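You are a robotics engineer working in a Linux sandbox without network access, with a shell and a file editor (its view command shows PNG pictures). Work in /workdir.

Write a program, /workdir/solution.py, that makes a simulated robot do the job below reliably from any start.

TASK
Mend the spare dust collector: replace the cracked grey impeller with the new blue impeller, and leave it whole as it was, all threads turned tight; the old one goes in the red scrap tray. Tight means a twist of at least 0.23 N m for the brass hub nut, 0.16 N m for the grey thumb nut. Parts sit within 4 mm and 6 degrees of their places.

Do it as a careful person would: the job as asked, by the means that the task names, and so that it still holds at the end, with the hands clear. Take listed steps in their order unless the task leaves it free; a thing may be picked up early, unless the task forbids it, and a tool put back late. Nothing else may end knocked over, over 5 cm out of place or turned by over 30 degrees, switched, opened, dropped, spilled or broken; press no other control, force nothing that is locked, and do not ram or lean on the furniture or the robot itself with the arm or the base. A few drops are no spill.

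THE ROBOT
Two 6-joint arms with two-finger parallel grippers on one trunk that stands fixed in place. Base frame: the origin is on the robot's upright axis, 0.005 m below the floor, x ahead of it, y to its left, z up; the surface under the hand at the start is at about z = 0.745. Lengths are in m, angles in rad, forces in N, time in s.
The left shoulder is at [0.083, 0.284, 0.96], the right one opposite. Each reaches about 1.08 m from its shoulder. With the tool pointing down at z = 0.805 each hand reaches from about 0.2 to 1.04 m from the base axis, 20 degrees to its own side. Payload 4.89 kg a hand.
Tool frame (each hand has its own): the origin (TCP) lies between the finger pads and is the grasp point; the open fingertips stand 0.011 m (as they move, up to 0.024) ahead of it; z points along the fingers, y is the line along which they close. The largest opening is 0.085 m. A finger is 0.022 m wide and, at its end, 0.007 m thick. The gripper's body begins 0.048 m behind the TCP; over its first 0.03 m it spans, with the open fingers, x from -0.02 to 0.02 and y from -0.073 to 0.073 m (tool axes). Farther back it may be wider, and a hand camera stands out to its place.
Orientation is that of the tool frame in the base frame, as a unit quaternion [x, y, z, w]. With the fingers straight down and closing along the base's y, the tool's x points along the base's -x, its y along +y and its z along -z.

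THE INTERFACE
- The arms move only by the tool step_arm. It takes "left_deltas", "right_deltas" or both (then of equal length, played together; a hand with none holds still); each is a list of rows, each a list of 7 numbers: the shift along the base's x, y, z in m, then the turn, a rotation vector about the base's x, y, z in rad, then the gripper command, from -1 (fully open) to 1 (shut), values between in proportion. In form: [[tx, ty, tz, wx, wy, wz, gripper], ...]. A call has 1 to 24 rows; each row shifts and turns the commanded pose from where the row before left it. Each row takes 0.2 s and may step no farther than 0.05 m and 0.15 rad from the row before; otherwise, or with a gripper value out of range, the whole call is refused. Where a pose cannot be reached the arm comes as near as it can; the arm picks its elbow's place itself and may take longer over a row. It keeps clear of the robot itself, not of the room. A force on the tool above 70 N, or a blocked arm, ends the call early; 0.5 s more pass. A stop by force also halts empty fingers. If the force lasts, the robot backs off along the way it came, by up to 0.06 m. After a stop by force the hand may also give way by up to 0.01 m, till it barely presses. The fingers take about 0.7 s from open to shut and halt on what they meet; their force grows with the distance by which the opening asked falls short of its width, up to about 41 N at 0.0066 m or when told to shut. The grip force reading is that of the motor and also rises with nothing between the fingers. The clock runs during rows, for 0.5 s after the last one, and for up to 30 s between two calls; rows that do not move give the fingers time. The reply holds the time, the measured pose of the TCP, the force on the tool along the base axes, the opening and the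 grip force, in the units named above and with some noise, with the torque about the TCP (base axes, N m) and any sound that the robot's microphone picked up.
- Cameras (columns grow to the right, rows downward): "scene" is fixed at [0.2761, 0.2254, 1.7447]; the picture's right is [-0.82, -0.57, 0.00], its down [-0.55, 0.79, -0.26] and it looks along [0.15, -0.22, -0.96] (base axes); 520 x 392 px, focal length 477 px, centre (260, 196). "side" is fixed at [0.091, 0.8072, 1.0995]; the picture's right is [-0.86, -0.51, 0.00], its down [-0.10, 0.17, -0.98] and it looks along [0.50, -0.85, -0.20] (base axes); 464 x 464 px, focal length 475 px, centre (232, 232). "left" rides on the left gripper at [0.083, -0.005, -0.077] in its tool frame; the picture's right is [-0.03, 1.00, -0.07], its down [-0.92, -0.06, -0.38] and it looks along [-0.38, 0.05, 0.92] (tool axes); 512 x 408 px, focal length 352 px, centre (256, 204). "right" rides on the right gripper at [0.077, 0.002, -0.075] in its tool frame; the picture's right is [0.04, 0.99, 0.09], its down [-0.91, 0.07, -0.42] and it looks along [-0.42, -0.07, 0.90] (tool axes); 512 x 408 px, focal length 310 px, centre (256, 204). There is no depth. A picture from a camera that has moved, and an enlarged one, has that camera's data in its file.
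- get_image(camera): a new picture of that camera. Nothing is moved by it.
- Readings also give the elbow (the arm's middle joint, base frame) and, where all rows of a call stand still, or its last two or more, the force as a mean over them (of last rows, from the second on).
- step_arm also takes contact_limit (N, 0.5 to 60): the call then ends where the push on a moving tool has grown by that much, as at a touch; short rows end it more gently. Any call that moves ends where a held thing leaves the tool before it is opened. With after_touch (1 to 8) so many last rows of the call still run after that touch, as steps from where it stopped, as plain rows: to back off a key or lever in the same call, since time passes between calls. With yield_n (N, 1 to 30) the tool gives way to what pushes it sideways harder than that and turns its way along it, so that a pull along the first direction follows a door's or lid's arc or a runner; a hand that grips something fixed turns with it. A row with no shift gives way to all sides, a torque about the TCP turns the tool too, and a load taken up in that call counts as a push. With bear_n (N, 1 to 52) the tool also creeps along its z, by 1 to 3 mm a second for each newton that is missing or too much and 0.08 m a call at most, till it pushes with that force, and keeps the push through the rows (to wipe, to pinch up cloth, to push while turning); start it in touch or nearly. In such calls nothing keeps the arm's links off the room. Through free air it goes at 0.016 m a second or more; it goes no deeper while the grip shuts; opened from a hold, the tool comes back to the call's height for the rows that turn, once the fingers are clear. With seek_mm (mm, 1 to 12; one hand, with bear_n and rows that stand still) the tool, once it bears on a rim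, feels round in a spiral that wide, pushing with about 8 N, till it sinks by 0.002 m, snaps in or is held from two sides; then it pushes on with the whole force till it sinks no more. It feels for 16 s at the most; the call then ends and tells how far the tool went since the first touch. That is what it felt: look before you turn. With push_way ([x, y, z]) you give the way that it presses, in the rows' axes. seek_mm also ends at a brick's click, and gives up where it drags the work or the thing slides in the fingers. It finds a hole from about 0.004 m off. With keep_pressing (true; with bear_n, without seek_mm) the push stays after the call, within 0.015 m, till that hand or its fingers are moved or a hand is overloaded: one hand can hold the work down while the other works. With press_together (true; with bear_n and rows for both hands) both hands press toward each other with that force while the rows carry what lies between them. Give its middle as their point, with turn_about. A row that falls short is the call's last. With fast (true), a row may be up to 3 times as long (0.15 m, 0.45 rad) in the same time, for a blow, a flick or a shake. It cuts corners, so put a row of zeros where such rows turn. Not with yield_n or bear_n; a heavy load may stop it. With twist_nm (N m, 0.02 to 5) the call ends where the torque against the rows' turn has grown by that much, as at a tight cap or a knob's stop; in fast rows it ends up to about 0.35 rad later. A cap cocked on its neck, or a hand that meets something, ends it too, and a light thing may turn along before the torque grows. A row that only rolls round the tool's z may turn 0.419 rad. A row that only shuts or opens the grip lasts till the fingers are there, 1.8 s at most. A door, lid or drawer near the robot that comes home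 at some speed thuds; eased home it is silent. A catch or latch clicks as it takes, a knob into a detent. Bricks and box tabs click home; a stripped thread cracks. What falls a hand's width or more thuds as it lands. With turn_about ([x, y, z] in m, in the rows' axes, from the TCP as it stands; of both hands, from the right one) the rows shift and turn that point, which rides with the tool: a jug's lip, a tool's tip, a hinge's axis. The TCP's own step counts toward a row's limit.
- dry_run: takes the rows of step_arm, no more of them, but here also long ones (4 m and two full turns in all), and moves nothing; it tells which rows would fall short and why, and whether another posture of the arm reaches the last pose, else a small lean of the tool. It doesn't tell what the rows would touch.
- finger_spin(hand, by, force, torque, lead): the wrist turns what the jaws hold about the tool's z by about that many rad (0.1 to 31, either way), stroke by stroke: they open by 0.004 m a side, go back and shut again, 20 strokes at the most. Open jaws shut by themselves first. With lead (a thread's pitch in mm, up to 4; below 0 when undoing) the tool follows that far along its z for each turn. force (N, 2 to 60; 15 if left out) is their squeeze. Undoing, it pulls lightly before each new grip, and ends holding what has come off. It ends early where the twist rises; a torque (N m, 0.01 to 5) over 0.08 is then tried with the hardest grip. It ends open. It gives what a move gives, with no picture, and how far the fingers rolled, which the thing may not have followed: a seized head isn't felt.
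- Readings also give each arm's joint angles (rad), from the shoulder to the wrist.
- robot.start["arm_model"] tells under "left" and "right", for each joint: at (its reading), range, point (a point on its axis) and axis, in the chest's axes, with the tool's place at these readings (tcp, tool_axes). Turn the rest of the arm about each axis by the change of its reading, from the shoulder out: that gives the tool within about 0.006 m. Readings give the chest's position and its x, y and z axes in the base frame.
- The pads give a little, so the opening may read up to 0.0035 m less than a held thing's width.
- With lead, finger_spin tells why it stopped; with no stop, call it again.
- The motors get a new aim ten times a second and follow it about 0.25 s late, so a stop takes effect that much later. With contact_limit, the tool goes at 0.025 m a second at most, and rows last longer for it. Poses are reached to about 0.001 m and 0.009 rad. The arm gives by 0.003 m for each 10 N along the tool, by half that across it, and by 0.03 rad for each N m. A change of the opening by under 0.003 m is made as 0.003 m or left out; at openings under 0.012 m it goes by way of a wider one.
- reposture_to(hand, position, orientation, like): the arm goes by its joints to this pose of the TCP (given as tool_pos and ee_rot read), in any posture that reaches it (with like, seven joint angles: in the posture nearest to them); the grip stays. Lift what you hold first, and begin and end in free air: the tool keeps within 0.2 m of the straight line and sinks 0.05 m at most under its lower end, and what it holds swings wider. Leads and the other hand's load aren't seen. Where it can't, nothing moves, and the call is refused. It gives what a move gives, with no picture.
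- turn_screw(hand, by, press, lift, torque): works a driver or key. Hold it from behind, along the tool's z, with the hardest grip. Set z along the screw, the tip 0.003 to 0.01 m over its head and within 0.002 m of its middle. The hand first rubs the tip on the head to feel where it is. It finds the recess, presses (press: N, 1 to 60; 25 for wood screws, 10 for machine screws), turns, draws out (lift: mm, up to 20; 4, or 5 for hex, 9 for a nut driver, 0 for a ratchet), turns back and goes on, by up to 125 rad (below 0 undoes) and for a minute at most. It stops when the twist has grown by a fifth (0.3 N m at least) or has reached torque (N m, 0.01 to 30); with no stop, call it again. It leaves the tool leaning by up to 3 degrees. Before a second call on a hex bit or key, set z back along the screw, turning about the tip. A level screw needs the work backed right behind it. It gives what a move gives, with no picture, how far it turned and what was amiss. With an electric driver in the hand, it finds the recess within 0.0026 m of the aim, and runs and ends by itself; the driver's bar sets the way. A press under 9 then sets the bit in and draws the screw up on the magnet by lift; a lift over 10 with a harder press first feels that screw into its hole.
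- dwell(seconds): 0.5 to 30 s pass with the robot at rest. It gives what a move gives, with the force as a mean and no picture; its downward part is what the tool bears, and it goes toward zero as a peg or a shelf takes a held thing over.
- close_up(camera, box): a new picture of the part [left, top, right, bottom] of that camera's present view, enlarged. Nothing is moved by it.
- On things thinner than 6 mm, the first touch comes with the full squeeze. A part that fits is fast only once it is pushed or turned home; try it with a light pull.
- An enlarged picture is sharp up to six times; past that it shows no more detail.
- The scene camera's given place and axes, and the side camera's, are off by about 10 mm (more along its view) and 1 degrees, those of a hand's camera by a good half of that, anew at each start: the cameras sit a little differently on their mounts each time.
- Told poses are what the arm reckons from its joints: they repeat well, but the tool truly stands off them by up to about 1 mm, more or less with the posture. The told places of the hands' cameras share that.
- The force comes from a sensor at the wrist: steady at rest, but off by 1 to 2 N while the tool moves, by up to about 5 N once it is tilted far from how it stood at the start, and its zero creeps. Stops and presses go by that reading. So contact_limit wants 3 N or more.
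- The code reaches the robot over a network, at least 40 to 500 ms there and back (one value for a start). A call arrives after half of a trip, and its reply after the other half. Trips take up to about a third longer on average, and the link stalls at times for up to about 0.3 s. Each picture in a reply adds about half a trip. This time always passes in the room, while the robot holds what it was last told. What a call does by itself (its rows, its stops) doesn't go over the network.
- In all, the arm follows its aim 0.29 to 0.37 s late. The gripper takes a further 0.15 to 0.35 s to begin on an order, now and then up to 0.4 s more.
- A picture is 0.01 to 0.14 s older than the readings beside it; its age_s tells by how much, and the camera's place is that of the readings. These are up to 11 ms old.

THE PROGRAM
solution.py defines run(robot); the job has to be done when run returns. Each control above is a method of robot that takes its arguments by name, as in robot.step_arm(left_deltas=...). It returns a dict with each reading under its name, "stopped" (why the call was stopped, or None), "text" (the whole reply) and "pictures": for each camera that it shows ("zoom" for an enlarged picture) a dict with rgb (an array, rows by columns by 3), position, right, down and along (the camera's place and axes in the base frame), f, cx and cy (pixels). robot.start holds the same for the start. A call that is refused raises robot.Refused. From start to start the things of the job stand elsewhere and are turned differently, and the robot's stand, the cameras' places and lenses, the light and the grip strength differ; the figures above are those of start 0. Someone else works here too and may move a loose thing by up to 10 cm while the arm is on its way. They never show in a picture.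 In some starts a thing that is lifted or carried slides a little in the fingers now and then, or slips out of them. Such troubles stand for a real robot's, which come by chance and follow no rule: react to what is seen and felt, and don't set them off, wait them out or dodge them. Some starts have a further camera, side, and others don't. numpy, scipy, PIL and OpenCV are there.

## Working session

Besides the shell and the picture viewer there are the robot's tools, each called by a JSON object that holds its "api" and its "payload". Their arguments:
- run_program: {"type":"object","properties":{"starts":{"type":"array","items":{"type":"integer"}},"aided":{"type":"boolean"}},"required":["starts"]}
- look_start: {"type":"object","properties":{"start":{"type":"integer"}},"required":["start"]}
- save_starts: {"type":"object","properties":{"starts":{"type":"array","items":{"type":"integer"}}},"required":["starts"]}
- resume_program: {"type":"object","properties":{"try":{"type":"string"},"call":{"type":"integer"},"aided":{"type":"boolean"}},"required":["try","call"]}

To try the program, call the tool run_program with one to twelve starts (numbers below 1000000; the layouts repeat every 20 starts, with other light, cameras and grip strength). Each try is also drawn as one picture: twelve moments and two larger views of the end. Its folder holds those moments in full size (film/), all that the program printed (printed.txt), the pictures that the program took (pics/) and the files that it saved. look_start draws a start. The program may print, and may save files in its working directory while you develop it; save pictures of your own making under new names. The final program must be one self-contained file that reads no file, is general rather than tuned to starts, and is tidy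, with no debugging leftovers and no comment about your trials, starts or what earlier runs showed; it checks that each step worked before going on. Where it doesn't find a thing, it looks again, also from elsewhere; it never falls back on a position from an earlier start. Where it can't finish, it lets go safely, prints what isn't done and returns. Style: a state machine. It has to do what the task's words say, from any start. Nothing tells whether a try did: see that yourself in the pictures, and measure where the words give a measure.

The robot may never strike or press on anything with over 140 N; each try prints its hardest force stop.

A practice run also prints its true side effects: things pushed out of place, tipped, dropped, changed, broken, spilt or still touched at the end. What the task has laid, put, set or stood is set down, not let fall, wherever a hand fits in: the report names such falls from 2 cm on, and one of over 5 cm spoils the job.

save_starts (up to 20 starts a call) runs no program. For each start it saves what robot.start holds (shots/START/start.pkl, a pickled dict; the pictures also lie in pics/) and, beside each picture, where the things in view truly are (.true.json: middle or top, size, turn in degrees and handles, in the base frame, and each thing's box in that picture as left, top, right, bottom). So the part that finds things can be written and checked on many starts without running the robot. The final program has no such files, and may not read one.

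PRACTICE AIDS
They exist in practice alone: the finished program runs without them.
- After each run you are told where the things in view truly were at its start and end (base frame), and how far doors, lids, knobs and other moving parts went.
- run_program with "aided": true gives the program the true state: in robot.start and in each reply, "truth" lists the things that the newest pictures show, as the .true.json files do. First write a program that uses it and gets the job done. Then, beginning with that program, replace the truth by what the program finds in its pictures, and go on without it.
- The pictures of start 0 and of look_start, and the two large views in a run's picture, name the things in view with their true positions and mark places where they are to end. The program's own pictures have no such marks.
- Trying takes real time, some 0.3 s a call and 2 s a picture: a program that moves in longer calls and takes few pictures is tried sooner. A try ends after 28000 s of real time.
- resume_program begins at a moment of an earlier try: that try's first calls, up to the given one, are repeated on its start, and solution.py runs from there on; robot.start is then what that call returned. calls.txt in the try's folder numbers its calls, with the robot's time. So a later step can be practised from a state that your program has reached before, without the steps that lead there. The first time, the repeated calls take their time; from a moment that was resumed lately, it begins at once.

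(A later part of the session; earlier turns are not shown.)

```bash
cd /workdir && ls && wc -l src/*.py
```

```text
__pycache__
build.sh
cal.pkl
carry.py
charts.pkl
charts.py
closef.py
distr.py
drops.py
ds.py
dv.py
e1.py
e2.py
e3.py
e4.py
e5.py
e6.py
e7.py
ed.py
ex.py
ik.py
ld.py
lib0.py
lib1.py
loos.py
mont.py
nuts.pkl
pics
pk.py
pk2.py
probe12.py
res.py
runs
sb.sh
seg.sh
shots
show.py
sol.py
solution.py
src
start0
t1.py
t10.py
t11.py
t12.py
t13.py
t14.py
t15.py
t16.py
t17.py
t18.py
t19.py
t2.py
t20.py
t21.py
t22.py
t23.py
t24.py
t25.py
t3.py
t4.py
t5.py
t6.py
t7.py
t8.py
t9.py
tmap.py
touches.sh
tr.py
turns.py
tw.py
v
vis0.py
  394 src/1_geometry.py
  363 src/2_vision.py
  172 src/3_arm.py
   86 src/4_table.py
  447 src/5_job.py
  392 src/6_states.py
  109 src/dev.py
 1963 total
```

```bash
cd /workdir && cat src/1_geometry.py src/3_arm.py
```

```text
"""Replace the impeller of the spare dust collector.

The unit is taken apart from the top (thumb nuts, grille, filter, guard, hub nut,
impeller), the parts are laid on free table, the cracked impeller goes into the
tray, and the unit is built up again with the blue one.  Parts are located by
fitting their outlines to pictures; the hand camera is calibrated on the unit.
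"""
import itertools
from collections import Counter, namedtuple

import cv2
import numpy as np
from scipy import fft, ndimage, optimize
from scipy.spatial.transform import Rotation

MM = 0.001
UP = np.array([0.0, 0.0, 1.0])
NOMINAL_TABLE_Z = 0.745
OVERVIEW = 0.38
LOOSE_THINGS_HEIGHT = 0.12
TRAY_FLOOR = 0.004
THREAD_LENGTH = 0.0063
RISE_PER_RADIAN = 0.001 / (2 * np.pi)
PRESS = 0.005
SEATED = 0.0018
EDGE_GRIP = 0.02
TOPPLE = 0.72


class Setback(Exception):
    """An action did not work; the part is looked for and the step is tried again."""


class Hopeless(Exception):
    """The job cannot be finished."""


# --------------------------------------------------------------------------- geometry

def turn(vector):
    return Rotation.from_rotvec(vector).as_matrix()


def turn_vector(matrix):
    return Rotation.from_matrix(matrix).as_rotvec()


def wrap(angle, period=2 * np.pi):
    return (angle + period / 2) % period - period / 2


def unit(vectors):
    return vectors / (np.linalg.norm(vectors, axis=-1, keepdims=True) + 1e-12)


class Pose:
    """A position p and a rotation matrix R."""

    def __init__(self, p=(0, 0, 0), R=None, yaw=0.0):
        self.p = np.array(p, float)
        self.R = turn(yaw * UP) if R is None else R

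    def __matmul__(self, other):
        return Pose(self.apply(other.p), self.R @ other.R)

    def apply(self, points):
        return np.asarray(points) @ self.R.T + self.p

    def inverse(self):
        return Pose(-self.p @ self.R, self.R.T)

    def shifted(self, shift):
        return Pose(self.p + shift, self.R)

    def at_height(self, z):
        return Pose([*self.p[:2], z], self.R)

    def levelled(self):
        return Pose(self.p, yaw=self.yaw)

    @property
    def yaw(self):
        return np.arctan2(self.R[1, 0] - self.R[0, 1], self.R[0, 0] + self.R[1, 1])

    @property
    def tilt(self):
        return np.arccos(np.clip(self.R[2, 2], -1, 1))


def flat_distance(a, b):
    return float(np.hypot(a[0] - b[0], a[1] - b[1]))


# --------------------------------------------------------------------------- part models

class Shape:
    """A part's form in mm at nominal size, with its origin amid its underside.

    ledges: (start, end, drop), a top edge with a wall that deep on its right side
    circles: (x, y, z, radius)
    cylinders: (x, y, bottom, top, radius), which both show and hide edges
    boxes: (low corner, high corner), which only hide edges
    paint: for each colour, points that show it
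    folds: the order of its symmetry about z, 0 for a round part
    """

    def __init__(self, height=0, radius=0, folds=1, ledges=(), circles=(), cylinders=(),
                 boxes=(), paint=None):
        self.height, self.radius, self.folds = height, radius, folds
        self.ledges = [(np.array(a, float), np.array(b, float), drop) for a, b, drop in ledges]
        self.circles = list(circles) + [(x, y, z, r) for x, y, *ends, r in cylinders for z in ends]
        self.cylinders = cylinders
        self.boxes = np.array(boxes, float)
        self.paint = {name: np.array(points, float) for name, points in (paint or {}).items()}

    def outline(self, eye, pixel):
        """Points and tangents of the edges seen from eye, where a pixel is so many mm."""
        spacing = float(np.clip(4 * pixel, 0.5, 5))
        lines, points, tangents = [], [], []
        for a, b, drop in self.ledges:
            outward = unit(np.array([b[1] - a[1], a[0] - b[0], 0]))
            wall = drop * (outward @ (eye - a)) / max(eye[2] - a[2] + drop, 1) / pixel
            if wall < 0.8:
                lines.append((a, b))
            elif wall > 3.5:
                lines += [(a, b), (a - drop * UP, b - drop * UP)]
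            elif pixel > 1.2:
                lines.append((a - drop * UP / 2, b - drop * UP / 2))
        for x, y, bottom, top, r in self.cylinders:
            away = flat_distance(eye, (x, y))
            if away > 1.5 * r:
                for sign in (-1, 1):
                    angle = np.arctan2(eye[1] - y, eye[0] - x) + sign * np.arccos(r / away)
                    foot = np.array([x + r * np.cos(angle), y + r * np.sin(angle), 0])
                    lines.append((foot + bottom * UP, foot + top * UP))
        for a, b in lines:
            sight = unit(eye - a)
            seen_length = np.linalg.norm(b - a - sight * (sight @ (b - a)))
            count = max(1, round(seen_length / spacing))
            points.append(a + np.outer((np.arange(count) + 0.5) / count, b - a))
            tangents.append(np.tile(unit(b - a), (count, 1)))
        for x, y, z, r in self.circles:
            spokes = ring(1, 0, max(12, round(2 * np.pi * r / spacing)))
            points.append(r * spokes + (x, y, z))
            tangents.append(spokes[:, [1, 0, 2]] * (-1, 1, 0))
        return np.vstack(points), np.vstack(tangents)

    def hides(self, points, eye, skin=0.25):
        """Tell for each point whether the line to eye passes through the part."""
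        ray = eye - points
        ray[np.abs(ray) < 1e-6] = 1e-6
        hidden = np.zeros(len(points), bool)
        for low, high in self.boxes:
            a, b = (low + skin - points) / ray, (high - skin - points) / ray
            hidden |= (np.minimum(a, b).max(1).clip(0, None)
                       < np.maximum(a, b).min(1).clip(None, 1))
        for x, y, bottom, top, r in self.cylinders:
            offset = points[:, :2] - (x, y)
            speed = (ray[:, :2] ** 2).sum(1)
            middle = -(offset * ray[:, :2]).sum(1) / speed
            half = np.sqrt((middle ** 2 - ((offset ** 2).sum(1) - (r - skin) ** 2) / speed)
                           .clip(0, None))
            a = (bottom + skin - points[:, 2]) / ray[:, 2]
            b = (top - skin - points[:, 2]) / ray[:, 2]
            hidden |= (np.maximum(np.minimum(a, b), middle - half).clip(0, None)
                       < np.minimum(np.maximum(a, b), middle + half).clip(None, 1))
        return hidden


def ring(radius, z, count):
    angles = np.arange(count) * 2 * np.pi / count
    return np.stack([radius * np.cos(angles), radius * np.sin(angles), np.full(count, z)], 1)


def grid(xs, ys, z):
    return [(x, y, z) for x in xs for y in ys]


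def block(x0, x1, y0, y1, z, drop):
    """The four top edges of a block."""
    corners = [(x0, y0, z), (x1, y0, z), (x1, y1, z), (x0, y1, z)]
    return [(corners[i - 1], corners[i], drop) for i in range(4)]


def pit(x0, x1, y0, y1, z, drop):
    """The four top edges of an opening."""
    return [(b, a, drop) for a, b, _ in block(x0, x1, y0, y1, z, drop)]


def bar(x0, x1, half_length, z, drop):
    """The two long top edges of a bar that runs along y."""
    return block(x0, x1, -half_length, half_length, z, drop)[::2]


def frame(outer, inner_x, inner_y, bottom, top):
    """The four solid sides of a square frame."""
    return [((-outer, -outer, bottom), (-inner_x, outer, top)),
            ((inner_x, -outer, bottom), (outer, outer, top)),
            ((-outer, -outer, bottom), (outer, -inner_y, top)),
            ((-outer, inner_y, bottom), (outer, outer, top))]


def nut_shape(height, colour):
    return Shape(height, 11.3, 0, cylinders=[(0, 0, 0.8, height - 0.7, 10.8)],
                 circles=2 * [(0, 0, 0, 2.7), (0, 0, height, 2.7)],
                 paint={colour: np.vstack([ring(6.5, 0, 12), ring(6.5, height, 12),
                                           ring(11, height / 2, 8)])})


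def impeller_shape(colour):
    corners = [(17.5, -8.5), (46, -17.3), (54.1, -2.4), (52.4, 4.8), (48.2, 17.1), (17.5, 8.3)]
    blade = np.array([(x, y, 7.9 + 0.23 * y) for x, y in corners])
    blades = [blade @ turn(k * 2 * np.pi / 5 * UP).T for k in range(5)]
    return Shape(20.8, 55, 5, cylinders=[(0, 0, 8, 20.8, 15.9)], circles=[(0, 0, 20.8, 2.85)],
                 ledges=[(a, b, 0) for edge in blades for a, b in zip(edge, edge[1:])],
                 paint={colour: np.vstack([ring(13, 20.8, 8), ring(38, 8, 5), ring(47, 8, 5)])})


HALF = 84.5
STUD_X, STUD_TOP, SHAFT_TOP = 73.2, 104.0, 52.0
PAD_Y = -51.6

CASE = Shape(
    STUD_TOP, 120, 2,
    ledges=(block(-83.9, 83.9, -84.2, 84.2, 64.5, 0) + pit(-65.7, 65.7, -70, 70, 64.1, 0)),
    boxes=(frame(83.9, 65.7, 70, 0, 64.1)
           + [((x - 2.5, -2.5, 64), (x + 2.5, 2.5, STUD_TOP)) for x in (-STUD_X, STUD_X)]),
    paint={"light": grid((-75, 75), (-70, -40, 40, 70), 65) + grid((-40, 0, 40), (-77, 77), 65)})
GUARD = Shape(
    8.4, 120, 2,
    ledges=(block(-84.4, 84.4, -84.4, 84.4, 8, 8) + pit(-60, 60, -60.2, 60.2, 7.7, 7.7)[1::2]
            + bar(-4.8, 4.8, 58, 7, 7)),
    circles=[(x, 0, 8.2, 3.5) for x in (-STUD_X, STUD_X)],
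    boxes=(frame(84.35, 61.8, 60.2, 0, 7.8) + [((-4.7, -61, 0), (4.7, 61, 7.8))]
           + [((x - 1.9, -61, 3), (x + 1.9, 61, 8.9)) for x in (-51, -38.6, -26, 26, 38.6, 51)]),
    paint={"dark": grid((-76, 76), (-70, -40, 40, 70), 8.4) + grid((-40, 0, 40), (-76, 76), 8.4)
           + grid((0,), (-45, -15, 15, 45), 8.4)})
FILTER = Shape(
    17, 88, 2,
    ledges=(block(-62, 62, -62, 62, 16.6, 15) + pit(-58.2, 58.2, -58.2, 58.2, 16.6, 0)
            + bar(-4.5, 4.5, 56, 16.6, 14) + bar(-22.6, 22.6, 56, 16.6, 0)),
    boxes=frame(62, 22.7, 58.3, 0, 16.8) + [((-62, -62, 0), (62, 62, 3))],
    paint={"green": grid((-60.2, 0, 60.2), (-45, -15, 15, 45), 17)
           + grid((-40, -12, 12, 40), (-60.2, 60.2), 17)})
GRILLE = Shape(
    20, 120, 1,
    ledges=(block(-HALF, HALF, -HALF, HALF, 20, 20)
            + [((-58, -30, 20), (-58, 66, 20), 0), ((58, 66, 20), (58, -30, 20), 0)]
            + [ledge for y in (63.75, 33.75, 3.75, -18.75)
               for ledge in pit(-40, 40, y, y + 3.1, 20, 3)[1::2]]),
    circles=[(x, 0, 20, 3.2) for x in (-STUD_X, STUD_X)],
    boxes=[((-HALF, -HALF, 0), (HALF, HALF, 20)), ((-52, PAD_Y - 16, 19), (52, PAD_Y + 16, 39))],
    paint={"pink": grid((-40, -20, 0, 20, 40), (PAD_Y - 6, PAD_Y + 6), 39)})
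THUMB_NUT = nut_shape(12.2, "grey")
HUB_NUT = nut_shape(11.3, "brass")
OLD_IMPELLER = impeller_shape("grey")
NEW_IMPELLER = impeller_shape("blue")
TRAY = Shape(
    30, 110, 4,
    ledges=(bar(-79, 79, 68, 30, 0) + block(-68, 68, -79, 79, 30, 0)[1::2]),
    boxes=frame(79, 75, 75, 0, 30) + [((-79, -79, 0), (79, 79, 4))],
    paint={"red": grid((-62, 62), (-62, -30, 30, 62), 15)})


def fingertip_reach(gap):
    """How far the fingertips stand ahead of the TCP at this opening."""
    return float(np.interp(gap, (0.022, 0.03, 0.045, 0.06, 0.085),
                           (0.024, 0.0234, 0.0216, 0.0187, 0.0107)))


def finger_shape(gap):
    """The two fingers as solids in the tool frame."""
    inner, tip = gap / 2 / MM - 0.8, fingertip_reach(gap) / MM + 1
    links = [(12.5, 9, tip - 42, tip), (9, 16, tip - 50, tip - 3), (16, 50, tip - 85, tip - 37)]
    return Shape(boxes=[((-x, y, z0), (x, y + thick, z1))
                        for x, thick, z0, z1 in links for y in (inner, -inner - thick)])


class Thing:
    """A shape of a certain size, where it is believed to be, and whether it may lie askew."""

    def __init__(self, name, shape, pose=None, scale=1.03):
        self.name, self.shape, self.pose, self.scale = name, shape, pose, scale
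        self.askew = False

    @property
    def mm(self):
        return self.scale * MM

    @property
    def height(self):
        return self.shape.height * self.mm

    @property
    def radius(self):
        return self.shape.radius * self.mm

    @property
    def full_height(self):
        return max([self.shape.height, *(high[2] for _, high in self.shape.boxes)]) * self.mm

    @property
    def top(self):
        return self.pose.p[2] + self.full_height + self.radius * np.sin(self.pose.tilt)

    def hides(self, points, eye, skin=0.25):
        local = self.pose.inverse()
        return self.shape.hides(local.apply(points) / self.mm, local.apply(eye) / self.mm, skin)

    def screen(self):
        """What hides other things: for an impeller, the whole disc that its blades sweep."""
        if len(self.shape.boxes) or not self.shape.folds:
            return self
        disc = Shape(cylinders=[*self.shape.cylinders, (0, 0, 6, 10, self.shape.radius)])
        return Thing(self.name, disc, self.pose, self.scale)

    def covers(self, points, margin=0.0):
        """Tell for each point whether it lies within margin of the thing, seen from above."""
        local = np.abs(self.pose.levelled().inverse().apply(points)[..., :2])
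        if len(self.shape.boxes):
            return local.max(-1) < self.radius / np.sqrt(2) + margin
        return np.linalg.norm(local, axis=-1) < self.radius + margin

    def nearest_twin(self, pose, yaw):
        """Of the poses in which the thing looks the same, the one turned most like yaw."""
        folds = self.shape.folds
        rest = wrap(pose.yaw - yaw, 2 * np.pi / folds) if folds else 0.0
        return pose @ Pose(yaw=yaw + rest - pose.yaw)


class Part(Thing):
    """A part that comes out of the unit.  Lengths are in mm at nominal size.

    seat: x and z of its place in the case
    guide: the height at which the stud, shaft or rib that guides it ends
    grip: y and z of the fingertips on it, and the hand's yaw against it
    width, slack: its width there, and how much wider the fingers open
    torque: for a nut, the twist that counts as tight
    """

    def __init__(self, name, shape, seat, guide, grip, width, slack, torque=0.0):
        super().__init__(name, shape)
        self.seat_at, self.guide, self.grip_at = seat, guide, grip
        self.width, self.slack, self.torque = width, slack, torque
        self.round = not len(shape.boxes)
        self.spot, self.tight = None, False

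    @property
    def seat(self):
        return Pose(self.mm * np.array([self.seat_at[0], 0, self.seat_at[1]]))

    @property
    def guided(self):
        """How far above its seat the part meets its guide."""
        return (self.guide - self.seat_at[1]) * self.mm

    @property
    def grip(self):
        y, z, yaw = self.grip_at
        return Pose([0, y * self.mm, z * self.mm + fingertip_reach(self.width * self.mm)], yaw=yaw)

    @property
    def opening(self):
        return self.width * self.mm + self.slack * MM

    @property
    def turns(self):
        """Turns of the hand about its own axis that give an equal grip."""
        count = (self.shape.folds or 12) if self.round else 2
        return [Pose(yaw=2 * np.pi * k / count) for k in range(count)]

    @property
    def underside(self):
        if self.round:
            return np.vstack([ring(self.radius * share, 0, 16) for share in (0.5, 1)])
        steps = np.linspace(-1, 1, 7) * self.radius / np.sqrt(2)
        return np.array(grid(steps, steps, 0))

    @property
    def on_edge(self):
        return bool(self.torque) and self.pose.tilt > 0.9

    def grasps(self):
        """The poses of the hand that grip the part where it is."""
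        if self.on_edge:
            x, y, _ = self.pose.R[:, 2]
            point = self.pose.apply(self.height / 2 * UP) + EDGE_GRIP * UP
            return [Pose(point, yaw=np.arctan2(y, x) + half) for half in (0, np.pi)]
        return [self.pose @ self.grip @ turned for turned in self.turns]

    def fills(self, gap):
        return -4.5 * MM < gap - self.width * self.mm < 2.5 * MM


# --------------------------------------------------------------------------- arm

DOWN = np.diag([-1.0, 1.0, -1.0])
WIDE_OPEN, SHUT = 0.085, 0.0
ROWS_PER_CALL = 24
WRIST_RANGE = 2.9
TOUCH, OVERLOAD = 3.0, 32.0

HAND_OUTLINE = MM * np.array(
    grid((-12, 12), (-25, 0, 25), -24) + grid((-20, 20), (-65, -40, 40, 65), 20)
    + grid((-110, -80, -50), (-40, 0, 40), 50) + list(ring(60, 110, 10)))
NO_CARGO = np.zeros((0, 3))


class Arm:
    """One arm with its gripper and camera.

    Its poses have their origin at the TCP and z up along the hand; the fingers close
    along y and the camera sits toward -x.
    """

    def __init__(self, robot, side):
        self.robot, self.side = robot, side
        self.sign = 1 if side == "left" else -1
        self.shoulder = np.array([0.06, 0.42 * self.sign])
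        self.reply = robot.start
        self.aim, self.opening = self.pose, WIDE_OPEN
        self.mount, self.gains, self.calibrated = np.zeros(6), 1.0, False

    def read(self, name):
        return np.array(self.reply[f"{self.side}_{name}"])

    @property
    def pose(self):
        axes = Rotation.from_quat(self.read("ee_rot")).as_matrix()
        return Pose(self.read("tool_pos"), axes @ DOWN)

    @property
    def gap(self):
        return float(self.read("finger_gap"))

    @property
    def twist(self):
        """The torque with which the hand turns its load clockwise."""
        return float(self.read("ft_torque")[2])

    def reaches(self, point, margin=0.0):
        """Tell whether the hand gets there, pointing down, without meeting trunk or other arm."""
        x, y = point[:2] - self.shoulder
        return (0.22 + 3.5 * margin < np.hypot(x, y) < 0.91 - margin
                and np.arctan2(-self.sign * y, x) < 1.2 - 4 * margin)

    def reaches_easily(self, point):
        return self.reaches(point, margin=0.025)

    def within_reach(self, point):
        way = point[:2] - self.shoulder
        return np.array([*self.shoulder + unit(way) * np.clip(np.hypot(*way), 0.28, 0.86), point[2]])

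    def heading(self, point):
        x, y = point[:2] - self.shoulder
        return np.arctan2(y, x) + self.sign * np.arcsin(min(1, 0.135 / np.hypot(x, y)))

    def wrist(self, pose):
        return wrap(pose.yaw - self.heading(pose.p))

    def with_wrist(self, point, angle):
        return Pose(point, yaw=self.heading(point) + angle)

    def outline(self, pose, cargo=NO_CARGO):
        """Points on the underside of the hand, of what it carries, and of the wrist's housing."""
        housing = MM * (np.vstack([ring(60, 0, 8), 0 * UP]) + (-100, -127 * self.sign, 0))
        return np.vstack([pose.apply(HAND_OUTLINE), pose.apply(cargo),
                          self.with_wrist(pose.apply(0.18 * UP), 0).apply(housing)])

    def path(self, start, goal, stride=0.045, swing=0.14):
        """Poses from start to goal, turning the way that the wrist's range allows."""
        spin = self.wrist(goal) + self.heading(goal.p) - self.wrist(start) - self.heading(start.p)
        tip = turn_vector(goal.R @ (turn(spin * UP) @ start.R).T)
        count = int(np.ceil(max(1, np.linalg.norm(goal.p - start.p) / stride,
                                (abs(spin) + np.linalg.norm(tip)) / swing)))
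        return [Pose(start.p + t * (goal.p - start.p), turn(t * tip) @ turn(t * spin * UP) @ start.R)
                for t in np.linspace(0, 1, count + 1)]

    def row(self, shift=(0, 0, 0), rotation=(0, 0, 0)):
        return [float(value) for value in (*shift, *rotation, 1 - 2 * self.opening / WIDE_OPEN)]

    def play(self, rows, **limits):
        """Send the rows; tell whether something stopped them."""
        for first in range(0, len(rows), ROWS_PER_CALL):
            batch = rows[first:first + ROWS_PER_CALL]
            self.reply = self.robot.step_arm(**{f"{self.side}_deltas": batch}, **limits)
            if self.reply["stopped"] or "out of reach" in self.reply["text"]:
                self.aim = self.pose
                return bool(self.reply["stopped"])
            for row in batch:
                self.aim = Pose(self.aim.p + row[:3], turn(row[3:6]) @ self.aim.R)
        return False

    def glide(self, goal, stride, pause=0, **limits):
        poses = self.path(self.aim, goal, stride)
        rows = [self.row(b.p - a.p, turn_vector(b.R @ a.R.T)) for a, b in zip(poses, poses[1:])]
        return self.play(rows + pause * [self.row()], **limits)

    def move(self, goal, stride=0.045, pause=0):
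        if self.glide(goal, stride, pause):
            raise Setback(f"the {self.side} arm was stopped: {self.reply['stopped']}")
        if np.linalg.norm(self.read("ft_force")) > OVERLOAD:
            raise Setback(f"the {self.side} hand bears on something")

    def feel(self, goal, force=TOUCH, stride=4 * MM, pause=0):
        """Go slowly toward goal; tell whether the hand met something."""
        start, way = self.pose.p, goal.p - self.aim.p
        met = (self.glide(goal, stride, pause, contact_limit=force)
               or (start + way - self.pose.p) @ unit(way) > 3.5 * MM)
        if met:
            self.aim = self.pose
        return met

    def back_off(self):
        """Draw the hand back along its axis; tell whether it came free."""
        for _ in range(8):
            pressing = self.read("ft_force")[2] > 5
            if not self.feel(self.aim @ Pose(0.04 * UP), force=6):
                self.aim = self.pose
                return True
            if not pressing:
                break
        return False

    def wiggle(self):
        """Press down lightly and circle; then follow the hand to where it has slid."""
        start = self.pose.p
        circle = np.vstack([0 * UP, ring(0.8, -1.5, 5), ring(1.3, -2.2, 7), -2.2 * UP]) * MM
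        self.play([self.row(shift) for shift in np.diff(circle, axis=0)])
        self.move(self.aim.shifted(self.pose.p - start - circle[-1]))

    def settle(self, goal, tolerance=0.3 * MM, lever=0.0):
        self.move(goal)
        self.correct(tolerance, lever)

    def correct(self, tolerance, lever=0.0):
        """Nudge the hand until points within lever of the TCP stand where they are meant to."""
        goal = self.aim
        for leniency in np.linspace(1, 2, 7):
            shift, tip = self.pose.p - goal.p, turn_vector(self.pose.R @ goal.R.T)
            aside = np.hypot(*shift[:2]) + lever * abs(tip[2]) / 2
            if max(aside / tolerance, abs(shift[2]) / (0.8 * MM)) < leniency:
                return
            self.aim = Pose(goal.p + 0.7 * shift, turn(0.7 * tip) @ goal.R)
            self.move(goal)

    def grip(self, opening):
        if opening != self.opening:
            self.opening = opening
            self.play([self.row()])

    def roll(self, angle, rise=0.0, swing=0.41, pause=0, **limits):
        """Turn about the hand's own axis; tell whether something stopped it."""
        count = max(1, int(np.ceil(abs(angle) / swing)))
        row = self.row(rise / count * UP, angle / count * self.aim.R[:, 2])
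        return self.play(count * [row] + pause * [self.row()], **limits)

    def roll_to(self, wrist):
        angle = wrist - self.wrist(self.aim)
        if abs(angle) > 0.3 and self.roll(angle):
            raise Setback(f"the {self.side} wrist was stopped: {self.reply['stopped']}")

    def look(self):
        picture = self.robot.get_image(camera=self.side)["pictures"][self.side]
        view = View(picture, self.mount, self.gains)
        view.blockers = [Thing("fingers", finger_shape(self.gap), self.pose @ Pose(R=DOWN), 1.0)]
        return view
```

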